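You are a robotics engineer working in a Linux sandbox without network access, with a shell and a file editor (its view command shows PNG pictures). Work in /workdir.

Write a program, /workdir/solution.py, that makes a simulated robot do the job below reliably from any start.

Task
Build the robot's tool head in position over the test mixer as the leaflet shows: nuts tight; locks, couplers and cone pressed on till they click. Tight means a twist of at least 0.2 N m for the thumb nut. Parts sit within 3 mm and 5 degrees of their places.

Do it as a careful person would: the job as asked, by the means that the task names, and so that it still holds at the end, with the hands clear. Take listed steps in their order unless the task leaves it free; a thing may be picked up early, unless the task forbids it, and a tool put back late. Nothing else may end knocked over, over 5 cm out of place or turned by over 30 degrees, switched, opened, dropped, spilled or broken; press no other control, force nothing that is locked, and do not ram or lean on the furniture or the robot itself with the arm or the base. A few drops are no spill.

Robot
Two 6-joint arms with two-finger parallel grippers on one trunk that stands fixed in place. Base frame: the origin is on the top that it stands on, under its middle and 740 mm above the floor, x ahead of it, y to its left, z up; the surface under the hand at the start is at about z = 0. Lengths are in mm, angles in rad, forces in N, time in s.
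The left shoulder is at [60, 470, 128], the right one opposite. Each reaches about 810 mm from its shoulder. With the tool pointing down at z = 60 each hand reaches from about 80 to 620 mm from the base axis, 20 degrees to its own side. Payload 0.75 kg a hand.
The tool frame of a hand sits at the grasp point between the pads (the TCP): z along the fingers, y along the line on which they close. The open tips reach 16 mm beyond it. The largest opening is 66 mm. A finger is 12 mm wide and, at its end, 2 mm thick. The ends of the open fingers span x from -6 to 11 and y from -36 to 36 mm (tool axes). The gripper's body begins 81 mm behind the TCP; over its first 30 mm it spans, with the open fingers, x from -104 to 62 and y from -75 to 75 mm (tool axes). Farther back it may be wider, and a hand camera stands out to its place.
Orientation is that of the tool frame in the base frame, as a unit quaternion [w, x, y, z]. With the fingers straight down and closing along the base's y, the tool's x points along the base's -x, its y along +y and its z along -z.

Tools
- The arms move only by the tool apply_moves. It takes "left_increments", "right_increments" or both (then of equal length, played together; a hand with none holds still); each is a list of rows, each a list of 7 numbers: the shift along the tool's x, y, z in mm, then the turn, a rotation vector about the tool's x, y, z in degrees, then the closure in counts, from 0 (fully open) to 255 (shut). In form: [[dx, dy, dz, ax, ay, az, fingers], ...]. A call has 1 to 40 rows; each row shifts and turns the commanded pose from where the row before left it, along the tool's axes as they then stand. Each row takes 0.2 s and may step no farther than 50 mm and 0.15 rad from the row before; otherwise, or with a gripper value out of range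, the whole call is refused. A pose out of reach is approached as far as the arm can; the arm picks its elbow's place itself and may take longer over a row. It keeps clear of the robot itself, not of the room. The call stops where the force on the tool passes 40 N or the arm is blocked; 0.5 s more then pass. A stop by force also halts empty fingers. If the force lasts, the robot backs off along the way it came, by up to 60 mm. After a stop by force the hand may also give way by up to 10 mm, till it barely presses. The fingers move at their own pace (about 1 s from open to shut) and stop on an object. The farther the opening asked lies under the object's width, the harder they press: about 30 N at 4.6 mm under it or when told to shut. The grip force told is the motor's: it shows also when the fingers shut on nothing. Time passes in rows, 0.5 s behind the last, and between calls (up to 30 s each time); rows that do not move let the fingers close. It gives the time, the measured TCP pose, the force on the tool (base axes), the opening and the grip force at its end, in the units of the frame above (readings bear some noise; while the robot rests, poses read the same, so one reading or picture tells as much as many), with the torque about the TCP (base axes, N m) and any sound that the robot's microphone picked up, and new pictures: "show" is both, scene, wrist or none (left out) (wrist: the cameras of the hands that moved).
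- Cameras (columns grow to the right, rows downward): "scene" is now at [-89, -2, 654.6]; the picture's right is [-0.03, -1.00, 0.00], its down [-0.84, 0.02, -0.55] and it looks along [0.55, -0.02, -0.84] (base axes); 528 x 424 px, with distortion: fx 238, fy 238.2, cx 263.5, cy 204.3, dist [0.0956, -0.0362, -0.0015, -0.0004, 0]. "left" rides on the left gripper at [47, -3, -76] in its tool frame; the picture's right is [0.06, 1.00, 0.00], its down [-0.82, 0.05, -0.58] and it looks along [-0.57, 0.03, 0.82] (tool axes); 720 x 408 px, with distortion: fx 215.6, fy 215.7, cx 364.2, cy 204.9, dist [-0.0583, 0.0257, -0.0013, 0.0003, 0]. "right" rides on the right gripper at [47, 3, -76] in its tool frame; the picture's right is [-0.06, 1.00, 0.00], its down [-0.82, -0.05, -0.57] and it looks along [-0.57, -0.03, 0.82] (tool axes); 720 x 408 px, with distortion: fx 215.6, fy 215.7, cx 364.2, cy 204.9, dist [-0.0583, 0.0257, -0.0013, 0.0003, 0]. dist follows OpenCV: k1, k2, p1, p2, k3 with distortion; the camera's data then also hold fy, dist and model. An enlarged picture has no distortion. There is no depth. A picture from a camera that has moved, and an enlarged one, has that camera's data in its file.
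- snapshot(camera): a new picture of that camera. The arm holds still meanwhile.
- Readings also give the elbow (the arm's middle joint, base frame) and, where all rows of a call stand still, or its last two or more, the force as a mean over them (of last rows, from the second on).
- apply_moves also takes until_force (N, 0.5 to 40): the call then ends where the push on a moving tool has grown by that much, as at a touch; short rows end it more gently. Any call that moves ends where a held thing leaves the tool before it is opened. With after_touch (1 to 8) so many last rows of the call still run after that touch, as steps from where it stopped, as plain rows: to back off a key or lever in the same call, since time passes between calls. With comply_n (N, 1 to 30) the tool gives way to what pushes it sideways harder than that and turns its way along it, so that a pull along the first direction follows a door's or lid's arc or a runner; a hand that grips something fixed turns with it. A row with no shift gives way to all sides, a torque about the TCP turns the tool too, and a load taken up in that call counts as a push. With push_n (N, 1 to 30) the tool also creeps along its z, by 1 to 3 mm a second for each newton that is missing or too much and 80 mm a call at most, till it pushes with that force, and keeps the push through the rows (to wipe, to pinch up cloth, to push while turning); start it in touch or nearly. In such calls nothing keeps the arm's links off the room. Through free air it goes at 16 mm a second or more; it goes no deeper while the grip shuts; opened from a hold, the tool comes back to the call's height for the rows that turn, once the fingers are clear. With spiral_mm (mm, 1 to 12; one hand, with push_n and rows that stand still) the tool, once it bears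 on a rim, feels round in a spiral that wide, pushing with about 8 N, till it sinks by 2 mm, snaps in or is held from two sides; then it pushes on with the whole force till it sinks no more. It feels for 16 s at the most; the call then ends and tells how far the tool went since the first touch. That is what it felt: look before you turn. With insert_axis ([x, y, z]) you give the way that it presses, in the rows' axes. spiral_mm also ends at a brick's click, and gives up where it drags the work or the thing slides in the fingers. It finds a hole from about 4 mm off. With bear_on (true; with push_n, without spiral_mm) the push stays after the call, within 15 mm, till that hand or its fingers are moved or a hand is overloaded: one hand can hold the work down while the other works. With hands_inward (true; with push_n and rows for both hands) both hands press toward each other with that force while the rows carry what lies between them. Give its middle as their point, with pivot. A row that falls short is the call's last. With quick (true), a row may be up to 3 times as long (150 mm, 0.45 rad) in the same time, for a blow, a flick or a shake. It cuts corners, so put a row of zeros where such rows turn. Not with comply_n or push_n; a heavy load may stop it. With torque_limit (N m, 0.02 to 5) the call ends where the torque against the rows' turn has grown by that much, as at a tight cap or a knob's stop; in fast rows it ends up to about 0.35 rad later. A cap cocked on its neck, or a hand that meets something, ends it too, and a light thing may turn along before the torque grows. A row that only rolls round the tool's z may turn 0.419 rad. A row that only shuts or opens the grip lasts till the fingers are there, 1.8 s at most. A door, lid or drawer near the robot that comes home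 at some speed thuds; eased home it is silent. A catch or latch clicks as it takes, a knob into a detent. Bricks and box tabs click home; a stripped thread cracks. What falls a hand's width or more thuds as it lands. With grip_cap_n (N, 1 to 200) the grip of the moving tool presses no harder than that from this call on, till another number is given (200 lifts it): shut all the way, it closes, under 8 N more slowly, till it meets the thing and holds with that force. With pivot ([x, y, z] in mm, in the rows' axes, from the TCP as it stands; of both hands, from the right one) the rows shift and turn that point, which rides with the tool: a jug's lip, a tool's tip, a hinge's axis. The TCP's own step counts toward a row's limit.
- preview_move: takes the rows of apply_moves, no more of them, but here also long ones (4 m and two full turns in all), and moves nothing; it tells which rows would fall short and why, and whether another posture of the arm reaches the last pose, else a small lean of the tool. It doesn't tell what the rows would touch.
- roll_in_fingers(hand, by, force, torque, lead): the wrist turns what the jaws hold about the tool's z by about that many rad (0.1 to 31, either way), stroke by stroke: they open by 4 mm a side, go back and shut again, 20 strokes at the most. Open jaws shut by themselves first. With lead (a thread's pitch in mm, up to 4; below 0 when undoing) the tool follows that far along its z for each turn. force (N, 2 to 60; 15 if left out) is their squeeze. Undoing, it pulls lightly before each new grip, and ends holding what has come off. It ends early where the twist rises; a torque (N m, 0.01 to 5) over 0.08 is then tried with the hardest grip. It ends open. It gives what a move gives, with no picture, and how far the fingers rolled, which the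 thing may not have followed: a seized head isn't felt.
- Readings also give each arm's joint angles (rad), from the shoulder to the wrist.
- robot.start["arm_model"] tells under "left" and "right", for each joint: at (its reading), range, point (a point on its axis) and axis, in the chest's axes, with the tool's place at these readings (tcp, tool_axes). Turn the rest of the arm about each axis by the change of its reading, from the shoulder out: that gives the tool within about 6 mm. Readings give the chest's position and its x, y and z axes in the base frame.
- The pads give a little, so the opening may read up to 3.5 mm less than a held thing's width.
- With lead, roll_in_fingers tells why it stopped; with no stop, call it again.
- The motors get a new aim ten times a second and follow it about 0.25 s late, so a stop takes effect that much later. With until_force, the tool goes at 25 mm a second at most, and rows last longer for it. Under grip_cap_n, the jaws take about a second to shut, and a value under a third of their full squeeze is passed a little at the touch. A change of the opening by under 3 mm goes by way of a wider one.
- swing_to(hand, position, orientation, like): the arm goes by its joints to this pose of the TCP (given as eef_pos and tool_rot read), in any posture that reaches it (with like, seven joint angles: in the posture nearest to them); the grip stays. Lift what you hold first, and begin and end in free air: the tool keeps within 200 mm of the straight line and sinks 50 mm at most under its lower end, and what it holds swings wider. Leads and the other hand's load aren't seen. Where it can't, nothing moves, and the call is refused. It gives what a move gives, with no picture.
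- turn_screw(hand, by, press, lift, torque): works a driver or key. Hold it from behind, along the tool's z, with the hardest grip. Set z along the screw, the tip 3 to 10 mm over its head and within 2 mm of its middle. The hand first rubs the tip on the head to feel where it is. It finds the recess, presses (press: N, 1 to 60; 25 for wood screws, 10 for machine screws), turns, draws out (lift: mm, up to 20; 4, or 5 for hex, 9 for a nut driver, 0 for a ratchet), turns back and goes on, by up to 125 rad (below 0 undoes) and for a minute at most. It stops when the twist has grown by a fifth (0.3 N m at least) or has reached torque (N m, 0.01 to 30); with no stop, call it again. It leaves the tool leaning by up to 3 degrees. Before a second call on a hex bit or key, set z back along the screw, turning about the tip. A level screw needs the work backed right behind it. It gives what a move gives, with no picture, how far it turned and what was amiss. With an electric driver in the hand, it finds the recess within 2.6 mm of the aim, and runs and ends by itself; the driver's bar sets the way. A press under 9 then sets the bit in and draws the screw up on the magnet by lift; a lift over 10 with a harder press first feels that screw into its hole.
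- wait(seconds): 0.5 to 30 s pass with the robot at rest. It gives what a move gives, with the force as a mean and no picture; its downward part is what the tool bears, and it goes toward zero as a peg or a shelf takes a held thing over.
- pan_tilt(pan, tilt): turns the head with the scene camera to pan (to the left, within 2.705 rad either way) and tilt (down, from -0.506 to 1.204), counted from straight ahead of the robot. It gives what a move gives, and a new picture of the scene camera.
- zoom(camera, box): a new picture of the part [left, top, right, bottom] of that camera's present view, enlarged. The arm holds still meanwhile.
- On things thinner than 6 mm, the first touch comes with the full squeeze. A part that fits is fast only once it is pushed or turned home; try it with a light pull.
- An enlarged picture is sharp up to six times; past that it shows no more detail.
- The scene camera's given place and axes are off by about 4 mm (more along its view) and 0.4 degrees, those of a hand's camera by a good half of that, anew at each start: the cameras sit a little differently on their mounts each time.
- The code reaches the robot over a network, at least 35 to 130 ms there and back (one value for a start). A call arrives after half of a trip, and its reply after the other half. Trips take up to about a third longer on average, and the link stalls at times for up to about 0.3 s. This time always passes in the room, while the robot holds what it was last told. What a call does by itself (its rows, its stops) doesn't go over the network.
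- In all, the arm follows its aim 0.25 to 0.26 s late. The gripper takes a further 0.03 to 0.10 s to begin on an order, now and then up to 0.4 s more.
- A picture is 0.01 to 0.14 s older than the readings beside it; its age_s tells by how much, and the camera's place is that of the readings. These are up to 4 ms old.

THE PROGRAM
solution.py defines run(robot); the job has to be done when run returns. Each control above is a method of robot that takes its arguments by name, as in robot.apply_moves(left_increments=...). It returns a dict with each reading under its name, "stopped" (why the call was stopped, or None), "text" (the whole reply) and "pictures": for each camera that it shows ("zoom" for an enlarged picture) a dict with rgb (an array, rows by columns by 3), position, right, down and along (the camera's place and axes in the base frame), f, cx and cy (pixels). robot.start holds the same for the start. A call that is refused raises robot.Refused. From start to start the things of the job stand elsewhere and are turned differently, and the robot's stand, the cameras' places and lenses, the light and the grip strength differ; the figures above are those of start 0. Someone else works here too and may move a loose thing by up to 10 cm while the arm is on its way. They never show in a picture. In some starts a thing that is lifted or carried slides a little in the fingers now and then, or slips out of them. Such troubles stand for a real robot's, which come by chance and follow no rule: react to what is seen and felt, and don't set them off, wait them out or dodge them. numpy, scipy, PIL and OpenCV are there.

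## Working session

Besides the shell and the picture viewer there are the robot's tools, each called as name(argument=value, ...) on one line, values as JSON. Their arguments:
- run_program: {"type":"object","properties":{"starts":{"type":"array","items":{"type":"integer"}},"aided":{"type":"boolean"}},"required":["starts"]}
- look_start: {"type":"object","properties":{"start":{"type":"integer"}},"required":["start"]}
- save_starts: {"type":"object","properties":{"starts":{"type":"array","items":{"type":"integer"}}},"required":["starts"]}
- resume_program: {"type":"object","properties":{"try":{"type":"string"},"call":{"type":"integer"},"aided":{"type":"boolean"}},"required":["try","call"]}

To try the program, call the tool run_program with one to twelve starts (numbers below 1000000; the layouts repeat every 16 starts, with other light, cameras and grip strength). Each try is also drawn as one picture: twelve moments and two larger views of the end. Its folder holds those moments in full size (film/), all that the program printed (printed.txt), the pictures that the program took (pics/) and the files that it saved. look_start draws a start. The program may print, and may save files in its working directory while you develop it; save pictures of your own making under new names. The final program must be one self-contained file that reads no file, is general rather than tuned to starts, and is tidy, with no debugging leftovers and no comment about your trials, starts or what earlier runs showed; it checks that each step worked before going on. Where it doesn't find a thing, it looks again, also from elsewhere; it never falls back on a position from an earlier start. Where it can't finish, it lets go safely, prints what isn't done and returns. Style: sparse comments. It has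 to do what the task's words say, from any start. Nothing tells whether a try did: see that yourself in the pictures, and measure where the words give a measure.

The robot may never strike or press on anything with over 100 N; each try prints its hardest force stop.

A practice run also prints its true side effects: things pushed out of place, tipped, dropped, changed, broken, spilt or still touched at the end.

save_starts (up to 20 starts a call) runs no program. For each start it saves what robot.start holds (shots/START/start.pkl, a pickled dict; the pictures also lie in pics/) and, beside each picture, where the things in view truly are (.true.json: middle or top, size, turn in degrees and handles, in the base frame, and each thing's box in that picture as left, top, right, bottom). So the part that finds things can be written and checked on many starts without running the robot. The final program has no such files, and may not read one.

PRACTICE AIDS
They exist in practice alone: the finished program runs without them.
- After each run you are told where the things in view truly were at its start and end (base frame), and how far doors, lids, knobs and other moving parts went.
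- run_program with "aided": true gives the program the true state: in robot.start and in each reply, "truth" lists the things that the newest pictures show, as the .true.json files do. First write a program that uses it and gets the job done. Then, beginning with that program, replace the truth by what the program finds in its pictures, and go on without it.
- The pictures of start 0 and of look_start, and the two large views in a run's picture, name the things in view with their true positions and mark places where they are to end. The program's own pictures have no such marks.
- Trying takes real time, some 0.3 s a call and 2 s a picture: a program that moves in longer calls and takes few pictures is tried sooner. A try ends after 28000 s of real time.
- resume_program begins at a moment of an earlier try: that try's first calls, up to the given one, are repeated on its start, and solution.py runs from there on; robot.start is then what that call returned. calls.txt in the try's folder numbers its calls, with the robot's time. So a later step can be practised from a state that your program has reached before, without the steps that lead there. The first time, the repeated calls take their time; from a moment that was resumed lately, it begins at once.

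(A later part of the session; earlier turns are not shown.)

```bash
cd /workdir; cat src/a_geom.py src/b_vision.py
```

```text
"""Builds the tool head over the test mixer, step by step as the leaflet shows.

Lengths are in mm. Every part has an edge model; the cameras lay these models on their pictures to tell
where the parts are, and the same fits keep a model of each arm's true pose up to date.
"""
from devtools import DEV  #dev
import re
from collections import namedtuple
from itertools import permutations

import cv2
import numpy as np
from scipy.spatial import cKDTree
from scipy.spatial.transform import Rotation

inv = np.linalg.inv
norm = np.linalg.norm
SIDES = (-1, 1)


class Trouble(Exception):
    """A step did not go as planned."""


# ---------------------------------------------------------------- poses

def pose(p=(0, 0, 0), R=np.eye(3)):
    T = np.eye(4)
    T[:3, :3], T[:3, 3] = R, p
    return T


def spin(v):
    return cv2.Rodrigues(np.array(v, float))[0]


def turn_of(R):
    return Rotation.from_matrix(R[:3, :3]).as_rotvec()


def about_y(degrees):
    return spin([0, np.radians(degrees), 0])


def about_z(degrees):
    return spin([0, 0, np.radians(degrees)])


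def yaw_of(T):
    return np.degrees(np.arctan2(T[1, 0] - T[0, 1], T[0, 0] + T[1, 1]))


def tilt_of(T):
    return np.degrees(np.arccos(np.clip(T[2, 2], -1, 1)))


def twist(v):
    return pose(v[:3], spin(v[3:]))


def twist_of(T):
    return np.r_[T[:3, 3], turn_of(T)]


def carry(T, P):
    return np.asarray(P, float) @ T[:3, :3].T + T[:3, 3]


def raised(T, dz):
    return pose((0, 0, dz)) @ T


def between(A, B, share):
    return pose(A[:3, 3] + share * (B[:3, 3] - A[:3, 3]), A[:3, :3] @ spin(share * turn_of(inv(A) @ B)))


def cube(p, half):
    return p + half * np.array([(i, j, k) for i in SIDES for j in SIDES for k in SIDES])


def spread(mm, degrees):
    """The covariance of a pose that may be off by so much along and about its axes."""
    return np.diag(np.r_[np.broadcast_to(mm, 3), np.radians(np.broadcast_to(degrees, 3))] ** 2 + 1e-10)


# ---------------------------------------------------------------- shapes

def block(x, y, sx, sy, z0, z1, soft=0.0):
    return 'block', np.array([x, y, (z0 + z1) / 2]), np.array([sx, sy, z1 - z0]) / 2, soft


def rod(x, y, d, z0, z1, top=None, soft=0.0):
    return 'rod', np.array([x, y, (z0 + z1) / 2]), np.array([d, top or d, z1 - z0]) / 2, soft


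def ring(x, y, d, z):
    return 'ring', np.array([x, y, z], float), np.array([d, d, 0]) / 2, 0.0


def patch(x, y, z, sx, sy, sz=0):
    return 'patch', np.array([x, y, z], float), np.array([sx, sy, sz]) / 2, 0.0


def wire(a, b):
    return 'wire', (np.array(a) + b) / 2, (np.array(b) - a) / 2, 0.0


def hulls(shape):
    """The corner points of each solid of a shape."""
    a = np.linspace(0, 2 * np.pi, 16, endpoint=False)
    for kind, c, h, _ in shape:
        if kind == 'block':
            yield cube(c, h)
        elif kind == 'rod':
            yield c + np.vstack([np.c_[r * np.cos(a), r * np.sin(a), 0 * a + z] for r, z in ((h[0], -h[2]), (h[1], h[2]))])


def outline(shape, eye, step):
    """Points on the edges of a shape that face the eye, and the edges' directions."""
    P, D = [], []

    def line(a, b):
        n = max(2, int(norm(b - a) / step))
        P.append(a + np.outer((np.arange(n) + 0.5) / n, b - a))
        D.append(np.tile((b - a) / norm(b - a), (n, 1)))

    def arc(c, r, mid, half):
        n = max(6, int(2 * half * r / step))
        a = mid + half * (2 * (np.arange(n) + 0.5) / n - 1)
        P.append(c + r * np.c_[np.cos(a), np.sin(a), 0 * a])
        D.append(np.c_[-np.sin(a), np.cos(a), 0 * a])

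    for kind, c, h, soft in shape:
        e = eye - c
        if kind in ('block', 'patch'):
            h = h - 0.3 * soft
            for k, i, j in ((0, 1, 2), (1, 2, 0), (2, 0, 1)):
                for si in (-1, 1)[:2 if h[i] else 1]:
                    for sj in (-1, 1)[:2 if h[j] else 1]:
                        if h[k] and (kind == 'patch' or si * e[i] > h[i] or sj * e[j] > h[j]):
                            a = np.zeros(3)
                            a[i], a[j] = si * h[i], sj * h[j]
                            line(c + a - np.eye(3)[k] * h[k], c + a + np.eye(3)[k] * h[k])
        elif kind == 'wire':
            line(c - h, c + h)
        elif kind == 'ring':
            arc(c, h[0], 0, np.pi)
        else:
            mid = np.arctan2(e[1], e[0])
            reach = (h[0] + h[1]) / 2 + e[2] * (h[1] - h[0]) / (2 * h[2])
            half = np.arccos(np.clip(reach / np.hypot(e[0], e[1]), -1, 1))
            for r, s in ((h[0], -1), (h[1], 1)):
                width = np.pi if s * e[2] > h[2] else half
                if width > 0.2:
                    arc(c + [0, 0, s * (h[2] - 0.3 * soft)], r - 0.3 * soft, mid, width)
            for a in (mid - half, mid + half) if 0.2 < half < 3 else ():
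                out = np.array([np.cos(a), np.sin(a), 0])
                line(c + h[0] * out - [0, 0, h[2] - soft], c + h[1] * out + [0, 0, h[2] - soft])
    return np.vstack(P), np.vstack(D)


def hidden(P, eye, shape, grow=-0.45):
    """Which points the solids of a shape hide from the eye."""
    out = np.zeros(len(P), bool)
    D = eye - P
    D[np.abs(D) < 1e-9] = 1e-9
    for kind, c, h, soft in shape:
        if kind not in ('block', 'rod'):
            continue
        Q = P - c
        h = np.maximum(h + grow - 0.3 * soft, 0.05)
        a, b = (-h - Q) / D, (h - Q) / D
        near, far = np.minimum(a, b), np.maximum(a, b)
        if kind == 'block':
            near, far = near.max(1), far.min(1)
        else:
            dd, qd = (D[:, :2] ** 2).sum(1), (Q[:, :2] * D[:, :2]).sum(1)
            root = np.sqrt(np.maximum(qd ** 2 - dd * ((Q[:, :2] ** 2).sum(1) - h[:2].min() ** 2), 0))
            near = np.maximum(near[:, 2], (-qd - root) / dd)
            far = np.minimum(far[:, 2], (-qd + root) / dd)
        out |= (np.maximum(near, 0) < np.minimum(far, 1))
    return out
from a_geom import *  #dev


# ---------------------------------------------------------------- pictures

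class Picture:
    def __init__(self, data):
        self.rgb = np.ascontiguousarray(data['rgb'])
        self.f, self.c = float(data['f']), np.array([data['cx'], data['cy']], float)
        self.size = np.array(self.rgb.shape[1::-1])
        axes = np.c_[data['right'], data['down'], data['along']]
        self.cam = pose(data['position'], Rotation.from_matrix(axes).as_matrix())
        self.tone = np.log(self.rgb.astype(np.float32) + 25)
        self.mask = np.zeros(self.rgb.shape[:2], bool)
        self.blurred = {}

    def smooth(self, sigma):
        if sigma not in self.blurred:
            self.blurred[sigma] = cv2.GaussianBlur(self.tone, (0, 0), sigma)
        return self.blurred[sigma]

    def project(self, P):
        Q = carry(inv(self.cam), P)
        return self.f * Q[..., :2] / np.maximum(Q[..., 2:], 1) + self.c

    def on_level(self, uv, z):
        d = self.cam[:3, :3] @ np.r_[(np.asarray(uv) - self.c) / self.f, 1]
        return self.cam[:3, 3] + d * (z - self.cam[2, 3]) / d[2]

    def mat(self):
        """The tone of the blue mat in this picture."""
        tones = self.tone[::4, ::4][~self.mask[::4, ::4]]
        blueness = tones[:, 2] - tones[:, 0]
        return np.median(tones[blueness > np.percentile(blueness, 88) - 0.1], 0)

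    def scale(self, p):
        return self.f / norm(p - self.cam[:3, 3])

    def clear(self, uv, margin=3):
        ok = ((uv > margin) & (uv < self.size - 1 - margin)).all(1)
        u, v = uv[ok].round().astype(int).T
        ok[ok] = ~self.mask[v, u]
        return ok

    def covered(self, solids, grow):
        """The pixels that convex solids cover, each given by its corner points."""
        out = np.zeros(self.mask.shape, np.uint8)
        for P in solids:
            hull = cv2.convexHull(np.clip(self.project(P), -9000, 9000).round().astype(np.int32))
            cv2.fillConvexPoly(out, hull, 1)
            if grow:
                cv2.polylines(out, [hull], True, 1, 2 * int(grow))
        return out > 0

    def edges(self, things, others=(), pixels=5):
        """The visible edge points of placed shapes, and their directions."""
        eye = self.cam[:3, 3]
        Ps, Ds = [], []
        for shape, T in things:
            P, D = outline(shape, carry(inv(T), eye), max(0.6, pixels / self.scale(T[:3, 3])))
            Ps.append(carry(T, P))
            Ds.append(D @ T[:3, :3].T)
        P, D = np.vstack(Ps), np.vstack(Ds)
        keep = (P - eye) @ self.cam[:3, 2] > 20
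        keep &= (np.abs(self.project(P) - self.size / 2) < self.size / 2 + 60).all(1)
        P, D = P[keep], D[keep]
        for shape, T in [*things, *others]:
            keep = ~hidden(carry(inv(T), P), carry(inv(T), eye), shape)
            P, D = P[keep], D[keep]
        return P, D

    def normals(self, P, D):
        uv = self.project(P)
        t = self.project(P + 0.1 * D) - uv
        t /= norm(t, axis=1, keepdims=True) + 1e-9
        return uv, np.c_[-t[:, 1], t[:, 0]]

    def nearest_edge(self, uv, n, reach):
        """How far along each normal the likeliest edge lies, and how distinct it is."""
        step = max(0.5, reach / 6)
        s = np.arange(-15, 16) * step
        tone = self.smooth(0.8 if step < 1 else 1.4 if step < 2 else 2.2)
        line = 0
        for side in (-2, 0, 2):
            at = (uv + side * n[:, ::-1] * [1, -1])[:, None] + s[:, None] * n[:, None]
            line = line + cv2.remap(tone, at.astype(np.float32), None, cv2.INTER_LINEAR,
                                    borderMode=cv2.BORDER_REPLICATE) / 3
        g = norm(line[:, 2:] - line[:, :-2], axis=2) / (2 * min(step, 1.5))
        mid, before, after = g[:, 1:-1], g[:, :-2], g[:, 2:]
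        strength = np.where((mid >= before) & (mid > after), mid ** 2 / (mid ** 2 + 0.03 ** 2), 0)
        rank = strength * mid ** 0.25 * np.exp(-0.5 * (s[2:-2] / reach) ** 2)
        i, k = np.arange(len(uv)), rank.argmax(1)
        bend = np.minimum(before[i, k] - 2 * mid[i, k] + after[i, k], -1e-9)
        return s[2:-2][k] + step * np.clip(0.5 * (before[i, k] - after[i, k]) / bend, -1, 1), strength[i, k]


def disc(radius):
    return cv2.getStructuringElement(cv2.MORPH_ELLIPSE, (2 * int(radius) + 1,) * 2)


def shifts(pic, P, D, reach, tolerance, most):
    """The picture shifts, within reach, that lay the most edge points on like edges."""
    cell = max(1.0, tolerance / 1.5)
    r = int(reach / cell) + 1
    uv, n = pic.normals(P, D)
    low = np.clip(uv.min(0) - reach - 10, 0, pic.size - 20).astype(int)
    high = np.clip(uv.max(0) + reach + 10, low + 20, pic.size).astype(int)
    part = np.s_[low[1]:high[1], low[0]:high[0]]
    small = cv2.resize(pic.smooth(0.8)[part], None, fx=1 / cell, fy=1 / cell, interpolation=cv2.INTER_AREA)
    blind = cv2.resize(pic.mask[part].astype(np.float32), small.shape[1::-1]) > 0
    gx, gy = cv2.Scharr(small, -1, 1, 0) / 32, cv2.Scharr(small, -1, 0, 1) / 32
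    total = (gx ** 2 + gy ** 2).sum(2)
    at = np.floor((uv - low + 0.5) / cell).astype(int)
    kind = np.round(np.arctan2(n[:, 1], n[:, 0]) / np.pi * 8).astype(int) % 8
    inside = ((at >= -r) & (at < np.array(small.shape[1::-1]) + r)).all(1)
    score = np.zeros((2 * r + 1, 2 * r + 1), np.float32)
    for k in range(8):
        g = ((gx * np.cos(k * np.pi / 8) + gy * np.sin(k * np.pi / 8)) ** 2).sum(2)
        like = g / (g + 0.05 ** 2) * (g / (total + 1e-9)) ** 3
        like[blind] = 0.15
        like = np.pad(cv2.GaussianBlur(like, (0, 0), 0.8), 2 * r, constant_values=0.15)
        for u, v in at[inside & (kind == k)] + r:
            score += like[v:v + 2 * r + 1, u:u + 2 * r + 1]
    peaks = np.argwhere(score == cv2.dilate(score, np.ones((5, 5))))
    peaks = peaks[np.argsort(-score[tuple(peaks.T)])[:most]]
    return (peaks[:, ::-1] - r) * cell


class Fit:
    """The rigid move that lays the edges of placed shapes on a picture.

    prior is the covariance of that move in the axes of frame; search and reach are in mm.
    """

    def __init__(self, pic, things, others, frame, prior, search=0.0, reach=1.5, guesses=(np.zeros(6),)):
        self.pic, self.frame, self.stiffness = pic, frame, inv(prior)
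        self.x, self.score, self.count, self.cov, self.move = np.zeros(6), 0.0, 0, prior, np.eye(4)
        P, D = pic.edges(things, others)
        if len(P) < 15:
            return
        self.scale = pic.scale(np.median(P, 0))
        starts = list(guesses)
        for x in guesses if search else ():
            M = self.move_of(x)
            A = self.slopes(carry(M, P)).mean(0)
            gain = prior @ A.T @ inv(A @ prior @ A.T + np.eye(2))
            found = shifts(pic, carry(M, P), D @ M[:3, :3].T, search * self.scale, reach * self.scale, 3)
            starts += [x + gain @ shift for shift in found]
        fine = self.fine = max(1.5, 0.3 * self.scale)
        ladder = np.geomspace(max(reach * self.scale, fine), fine, 7)
        thin = slice(None, None, len(P) // 350 + 1)
        tried = [self.refine(x, ladder, P[thin], D[thin]) for x in starts]
        most = max(t[2] for t in tried) or 1
        x = max(tried, key=lambda t: t[1] * (t[2] / most) ** 0.5 * np.exp(-0.01 * t[0] @ self.stiffness @ t[0]))[0]
        M = self.move_of(x)
        P, D = pic.edges([(shape, M @ T) for shape, T in things], others)
        self.x, self.score, self.count, H = self.refine(x, [1.5 * fine, fine, fine], carry(inv(M), P), D @ M[:3, :3])
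        self.cov, self.move = inv(H), self.move_of(self.x)

    def move_of(self, x):
        return self.frame @ twist(x) @ inv(self.frame)

    def slopes(self, P):
        pic = self.pic
        Q = carry(inv(pic.cam), P)
        A = np.zeros((len(P), 2, 3))
        A[:, 0, 0] = A[:, 1, 1] = 1
        A[:, :, 2] = -Q[:, :2] / Q[:, 2:]
        A = (A * (pic.f / Q[:, 2])[:, None, None]) @ (pic.cam[:3, :3].T @ self.frame[:3, :3])
        return np.concatenate([A, np.cross(carry(inv(self.frame), P)[:, None], A)], 2)

    def refine(self, x, reaches, points, directions):
        H, score, count = self.stiffness, 0.0, 0
        for px in reaches:
            M = self.move_of(x)
            P = carry(M, points)
            uv, n = self.pic.normals(P, directions @ M[:3, :3].T)
            ok = self.pic.clear(uv)
            if ok.sum() < 15:
                return x, 0.0, 0, H
            off, strength = self.pic.nearest_edge(uv[ok], n[ok], px)
            J = np.einsum('ni,nij->nj', n[ok], self.slopes(P[ok]))
            noise, dx = max(0.5, 0.2 * self.scale) * px / self.fine * np.sqrt(max(1, ok.sum() / 60)), np.zeros(6)
            for _ in range(4):
                w = strength / (1 + ((off - J @ dx) / (0.5 * px)) ** 2) ** 2 / noise ** 2
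                H = (J.T * w) @ J + self.stiffness
                dx = np.linalg.solve(H, (J.T * w) @ off - self.stiffness @ x)
            x = x + dx
            near = np.exp(-0.5 * ((off - J @ dx) / max(1.2, 0.25 * self.scale)) ** 2)
            score, count = float((strength * near).mean()), int(ok.sum())
        return x, score, count, H


class Camera:
    """Takes undistorted pictures of a part of a camera's view."""

    def __init__(self, robot, name):
        data = robot.start['pictures'][name]
        self.robot, self.name = robot, name
        self.lens = np.array([[data['f'], 0, data['cx']], [0, data['f'], data['cy']], [0, 0, 1]])
        self.dist = np.array(data['dist'] if data.get('dist') is not None else np.zeros(5), float)
        self.size = np.array(np.shape(data['rgb'])[1::-1], float)

    def take(self, points=None, closest=6.0):
        """points are in the camera's axes; the picture is enlarged as far as they stay in it."""
        low, high = np.zeros(2), self.size
        if points is not None:
            rays = np.c_[np.clip(points[:, :2] / np.maximum(points[:, 2:], 1), -1.6, 1.6), np.ones(len(points))]
            uv = cv2.projectPoints(rays, np.zeros(3), np.zeros(3), self.lens, self.dist)[0][:, 0]
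            low, high = np.clip(uv.min(0), 0, self.size), np.clip(uv.max(0), 0, self.size)
        span = self.size * max(((high - low) / self.size).max(), 1 / closest)
        corner = np.clip((low + high - span) / 2, 0, self.size - span)
        box = [int(v) for v in np.r_[corner, corner + span].round()]
        return Picture(self.robot.zoom(camera=self.name, box=box)['pictures']['zoom'])
```

```bash
cd /workdir; cat src/c_parts.py src/d_survey.py
```

```text
from b_vision import *  #dev


# ---------------------------------------------------------------- parts

# Paints as lightness, warmth and purpleness against the mat, with their tolerances.
YELLOW = (0.15, 1.75, -0.58), (0.25, 0.4, 0.18)
RED = (-0.33, 1.5, 0.55), (0.35, 0.4, 0.2)
BRASS = (-0.22, 1.55, -0.35), (0.25, 0.35, 0.15)
TAN = (-0.1, 1.1, -0.17), (0.35, 0.25, 0.1)
ORANGE = (-0.1, 1.7, 0.02), (0.3, 0.4, 0.2)
BLUE = (-0.05, -0.8, -0.05), (0.35, 0.35, 0.18)
BLACK = (-1.17, 0.28, 0.0), (0.3, 0.3, 0.18)
STEEL = (0.28, 0.38, 0.01), (0.22, 0.15, 0.1)
SLATE = (-0.37, 0.33, 0.01), (0.22, 0.13, 0.1)
CREAM = (0.52, 0.5, -0.02), (0.2, 0.17, 0.1)


class Kind:
    """A kind of part, in its own axes: x ahead, y along its length, z up from its foot.

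    face: the size and height of its most telling painted face; ways: in how many turns about z it looks the
    same (0: round); width and tips: how wide it is where it is gripped, and how far down the fingertips go;
    entry: how far above its seat it first meets its mate; sunk: how deep it stands in the tray; weight in N.
    """

    def __init__(self, name, shape, face, paint, ways, width=0.0, tips=0.0, entry=0.0, sunk=0.0, weight=0.0,
                 fastens=None):
        self.name, self.shape, self.face, self.paint, self.ways = name, shape, face, paint, ways
        self.width, self.tips, self.entry, self.sunk = width, tips, entry, sunk
        self.weight, self.fastens = weight, fastens
        self.corners = np.vstack(list(hulls(shape)))
        self.height = self.corners[:, 2].max()
        self.radius = norm(self.corners[:, :2], axis=1).max()


def screws(x, y, z):
    return [ring(i * x, j * y, d, z - dz) for i in SIDES for j in SIDES for d, dz in ((6.2, 0.3), (2.1, 0))]


POST_TOP, PIN_TOP, CUP_TOP, CUP_FLOOR = 94, 116.6, 48.4, 16
PINS, STUDS, SLOTS = 82, 48, 23.5
SENSOR_PORTS, AIR_PORTS = (21.5, 20), (-21.5, 20)

DOCK = Kind('dock', [
    block(0, 0, 120, 220, 0, 10, 1), block(0, 0, 62, 64.4, 10, 15.3, 1), block(-43.6, 0, 25.4, 68, 9, 43.8, 1.5),
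    rod(0, 0, 50.1, 16, CUP_TOP), ring(0, 0, 37.2, CUP_TOP), *screws(53, 103, 12.7),
    *(block(0, s * PINS, 40, 22, 10, POST_TOP, 1) for s in SIDES),
    *(rod(0, s * PINS, 8, POST_TOP, PIN_TOP, soft=2) for s in SIDES)], (120, 220, 10), SLATE, 1)
TRAY = Kind('tray', [
    block(0, 0, 120.4, 200.4, 0, 6, 1), block(0, 15, 90, 160, 6, 20), *screws(53, 93, 8)],
    (120, 200, 6), CREAM, 1)
VIAL = Kind('setting vial', [
    rod(0, 0, 31, 0, 36), rod(0, 0, 31, 36, 44), rod(0, 0, 31, 44, 53), rod(0, 0, 35, 53, 62, soft=1)],
    (35, 35, 62), YELLOW, 0, width=35, tips=50, entry=CUP_TOP - CUP_FLOOR)
PLATE = Kind('carrier plate', [
    block(0, 0, 52, 192, 0, 10), *(ring(0, s * PINS, 9.3, 10) for s in SIDES),
    *(rod(0, s * STUDS, 5.9, 10, 86, soft=1.5) for s in SIDES), *(patch(0, s * SLOTS, 9.8, 17.4, 9) for s in SIDES)],
    (52, 192, 10), STEEL, 2, width=52, tips=2, entry=PIN_TOP - POST_TOP, weight=2.7)
FINGER = Kind('gripper finger', [block(0, 0, 28, 14, 46, 57, 1), block(0, 0, 15.6, 7.7, 0, 46)],
              (28, 14, 57), TAN, 2, width=28, tips=48, entry=46, sunk=14)
LOCK = Kind('dock lock', [rod(0, 0, 17.7, 0, 17.7, soft=1.3)],
            (18, 18, 18), RED, 0, width=18, tips=6, entry=PIN_TOP - POST_TOP - 10, fastens='click')
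BODY = Kind('gripper body', [
    block(0, 0, 60, 120, 12.8, 34), patch(-30, 0, 23.8, 0, 70, 16),
    *(block(0, s * STUDS, 52.4, 24, 0, 12.8) for s in SIDES), *(ring(0, s * STUDS, 7.4, 34) for s in SIDES),
    *(ring(SENSOR_PORTS[0], s * SENSOR_PORTS[1], d, 34.4) for s in SIDES for d in (16.1, 12.6)),
    *(ring(AIR_PORTS[0], s * AIR_PORTS[1], d, 34.4) for s in SIDES for d in (12, 8.1))],
    (60, 120, 34), STEEL, 1, width=60, tips=21, entry=76, weight=3.4)
SENSOR = Kind('finger sensor', [rod(0, 0, 14, 14, 32.6, soft=0.5), ring(0, 0, 7.3, 33.1), rod(0, 0, 11.8, 0, 14)],
              (14, 14, 33), ORANGE, 0, width=14, tips=21, entry=14, sunk=14)
COUPLER = Kind('air coupler', [
    rod(0, 0, 15, 8.2, 15.6, soft=0.5), rod(0, 0, 13.5, 15.6, 26.7, soft=1), ring(0, 0, 5.2, 27), rod(0, 0, 7, 0, 8.2)],
    (14, 14, 27), BLUE, 0, width=14, tips=17, entry=7.5, sunk=8, fastens='click')
SLEEVE = Kind('spacer sleeve', [rod(0, 0, 17.6, 0, 19.8), ring(0, 0, 7.5, 19.8)],
              (18, 18, 20), BLACK, 0, width=18, tips=8, entry=42)
BAR = Kind('flange bar', [
    block(0, 0, 23.9, 123.9, 1.5, 7.5), *(ring(0, s * STUDS, 7.1, 8) for s in SIDES), rod(0, 0, 12, 8, 20, top=9.5)],
    (24, 124, 8), BLACK, 2, width=24, tips=1.5, entry=22)
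NUT = Kind('thumb nut', [rod(0, 0, 25.9, 3.8, 13.6, soft=1), ring(0, 0, 6.4, 14), ring(0, 0, 24.5, 14)],
           (25, 25, 14), BRASS, 0, width=26, tips=4, entry=14, fastens='thread')
CONE = Kind('changer cone', [
    rod(0, 0, 39.7, 0, 6), rod(0, 0, 40.3, 6, 10.2), rod(0, 0, 40, 10.2, 16.5), rod(0, 0, 21.5, 16.5, 32, top=15)],
    (40, 40, 16), STEEL, 0, width=40, tips=5, entry=12, fastens='click')
TRAY_TOP = 20
THREAD = 6.0


class Thing:
    def __init__(self, kind, T):
        self.kind, self.T = kind, T
        self.cov = spread((3, 3, 0), (0, 0, 1.5 if kind.ways else 0))
        self.caught, self.fast, self.thread = kind.sunk, not kind.fastens, THREAD

    @property
    def placed(self):
        return self.kind.shape, self.T

    @property
    def solids(self):
        return [carry(self.T, P) for P in hulls(self.kind.shape)]

    @property
    def middle(self):
        return carry(self.T, (0, 0, self.kind.height / 2))
from c_parts import *  #dev


# ---------------------------------------------------------------- finding things

MAT = np.log(np.float32([113, 140, 170]))


class TopView(Picture):
    """Pictures from one place, redrawn as if the camera looked straight down: a pixel is 1 mm of the table."""

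    def __init__(self, pictures, low, high):
        eye = pictures[0].cam[:3, 3]
        self.low = np.array(low, int)
        x, y = np.mgrid[self.low[0]:int(high[0]), self.low[1]:int(high[1])]
        table = np.dstack([x, y, 0 * x])
        tone, seen = np.zeros((*x.shape, 3), np.float32), np.zeros(x.shape, bool)
        for pic in pictures:
            at = pic.project(table).astype(np.float32)
            valid = cv2.remap(np.pad(~pic.mask[2:-2, 2:-2], 2).astype(np.uint8), at, None, cv2.INTER_NEAREST) > 0
            tone[valid] = cv2.remap(pic.tone - pic.mat(), at, None, cv2.INTER_LINEAR)[valid]
            seen |= valid
        super().__init__(dict(rgb=np.uint8(np.clip(np.exp(tone + MAT) - 25, 0, 255)), position=eye, f=eye[2],
                              cx=eye[1] - self.low[1], cy=eye[0] - self.low[0],
                              right=(0, 1, 0), down=(1, 0, 0), along=(0, 0, -1)))
        self.mask = cv2.dilate((~seen).astype(np.uint8), disc(2)) > 0
        colour = cv2.transform(tone, np.array([[1 / 3, 1 / 3, 1 / 3], [1, 0, -1], [0.5, -1, 0.5]]))
        self.colour = cv2.resize(colour, None, fx=0.5, fy=0.5, interpolation=cv2.INTER_AREA)
        light, warmth, purple = cv2.split(cv2.blur(colour, (3, 3)))
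        self.bare = (light > -0.75) & (light < 0.3) & (np.abs(warmth) < 0.2) & (np.abs(purple) < 0.15)

    def painted(self, paint):
        """How like the paint each pixel is, at half size."""
        off = (((self.colour - np.float32(paint[0])) / np.float32(paint[1])) ** 2).sum(2)
        return np.exp(-off ** 2 / 12)

    def likely(self, kind, foot, like, within):
        """The poses in which the kind's face covers the most of its paint and has the least of it around."""
        sx, sy, z = kind.face
        grow = self.f / (self.f - foot - z) / 2
        n = int((kind.radius + 12) * grow)
        v, u = np.mgrid[-n:n + 1, -n:n + 1] / grow
        best, best_yaw = np.full(like.shape, -1, np.float32), np.zeros(like.shape)
        for yaw in np.radians(np.arange(-90, 90, 9) if kind.ways else [0]):
            a, b = v * np.cos(yaw) + u * np.sin(yaw), u * np.cos(yaw) - v * np.sin(yaw)
            beyond = np.maximum(abs(a) - sx / 2, abs(b) - sy / 2) if kind.ways else np.hypot(a, b) - sx / 2
            inner, outer = beyond < 0, (beyond > 2) & (beyond < 9)
            score = cv2.filter2D(like, -1, np.float32(inner / inner.sum() - outer / outer.sum()))
            best_yaw[score > best] = np.degrees(yaw)
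            best = np.maximum(best, score)
        peaks = np.argwhere((best == cv2.dilate(best, np.ones((13, 13)))) & (best > 0.15))
        found = [(self.on_level(2 * at[::-1] + 0.5, foot + z), best_yaw[tuple(at)], best[tuple(at)]) for at in peaks]
        found = sorted((f for f in found if within(f[0])), key=lambda f: -f[2])[:4]
        return [pose((*p[:2], foot), about_z(yaw)) for p, yaw, score in found if score > 0.65 * found[0][2]]

    def find(self, kind, known, within, foot=0.0):
        """The pose of an upright part of this kind that is none of the known things, or None."""
        explained = self.covered([P for t in known for P in t.solids], 2) | self.mask
        taken = self.covered([P for t in known if t.kind is not TRAY for P in t.solids], 0) | self.mask
        like = self.painted(kind.paint)
        free = cv2.resize(np.float32(~taken), like.shape[::-1])
        sx, sy, z = kind.face
        face = next(hulls([block(0, 0, sx, sy, z, z) if kind.ways else rod(0, 0, sx, z, z)]))
        best, least = None, 0.0
        for T in self.likely(kind, foot, like * free, within):
            for turn in (0, 180) if kind.ways == 1 else (0,):
                guess = T @ pose(R=about_z(turn))
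                fit = Fit(self, [(kind.shape, guess)], [t.placed for t in known], guess,
                          spread((15, 15, 0), (0, 0, 6 if kind.ways else 0)), search=20, reach=4 if kind.ways else 2)
                thing = Thing(kind, fit.move @ guess)
                on_face = cv2.resize(np.float32(self.covered([carry(thing.T, face)], 0)), like.shape[::-1]) * free
                paint = (like * on_face).sum() / (on_face.sum() + 1)
                around = self.covered(thing.solids, 10) & ~self.covered(thing.solids, 4)
                alone = (self.bare | explained)[around].mean() if around.any() else 0
                DEV.log('   cand', kind.name, thing.T[:2, 3], yaw_of(thing.T), float(paint), fit.score, float(alone))  #dev
                merit = fit.score ** 2 * paint ** 0.5 * alone
                if fit.score > 0.5 and paint > 0.3 and alone > 0.55 and merit > least:
                    best, least = thing.T, merit
        return best

    def strangers(self, known):
        """How high unknown things ahead may be over each pixel's place, by how far their images stretch."""
        other = ~self.bare & ~self.mask & ~self.covered([P for t in known for P in t.solids], 6)
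        other = cv2.morphologyEx(other.astype(np.uint8), cv2.MORPH_OPEN, disc(3))
        other = cv2.morphologyEx(other, cv2.MORPH_CLOSE, disc(5))
        radii = np.arange(200, 1300)
        angles = np.radians(np.arange(-50, 50, 0.1))[:, None]
        at = np.dstack([self.c[0] + radii * np.sin(angles), self.c[1] + radii * np.cos(angles)])
        rays = cv2.remap(other, at.astype(np.float32), None, cv2.INTER_NEAREST) > 0
        end = np.minimum.accumulate(np.where(rays, radii[-1], radii)[:, ::-1], 1)[:, ::-1]
        tall = np.float32(rays * (self.f * (1 - radii / end) + 5))
        v, u = np.mgrid[:self.size[1], :self.size[0]] - self.c[::-1, None, None]
        at = np.dstack([np.hypot(u, v) - radii[0], (np.degrees(np.arctan2(u, v)) + 50) / 0.1])
        return cv2.remap(tall, at.astype(np.float32), None, cv2.INTER_NEAREST)
```

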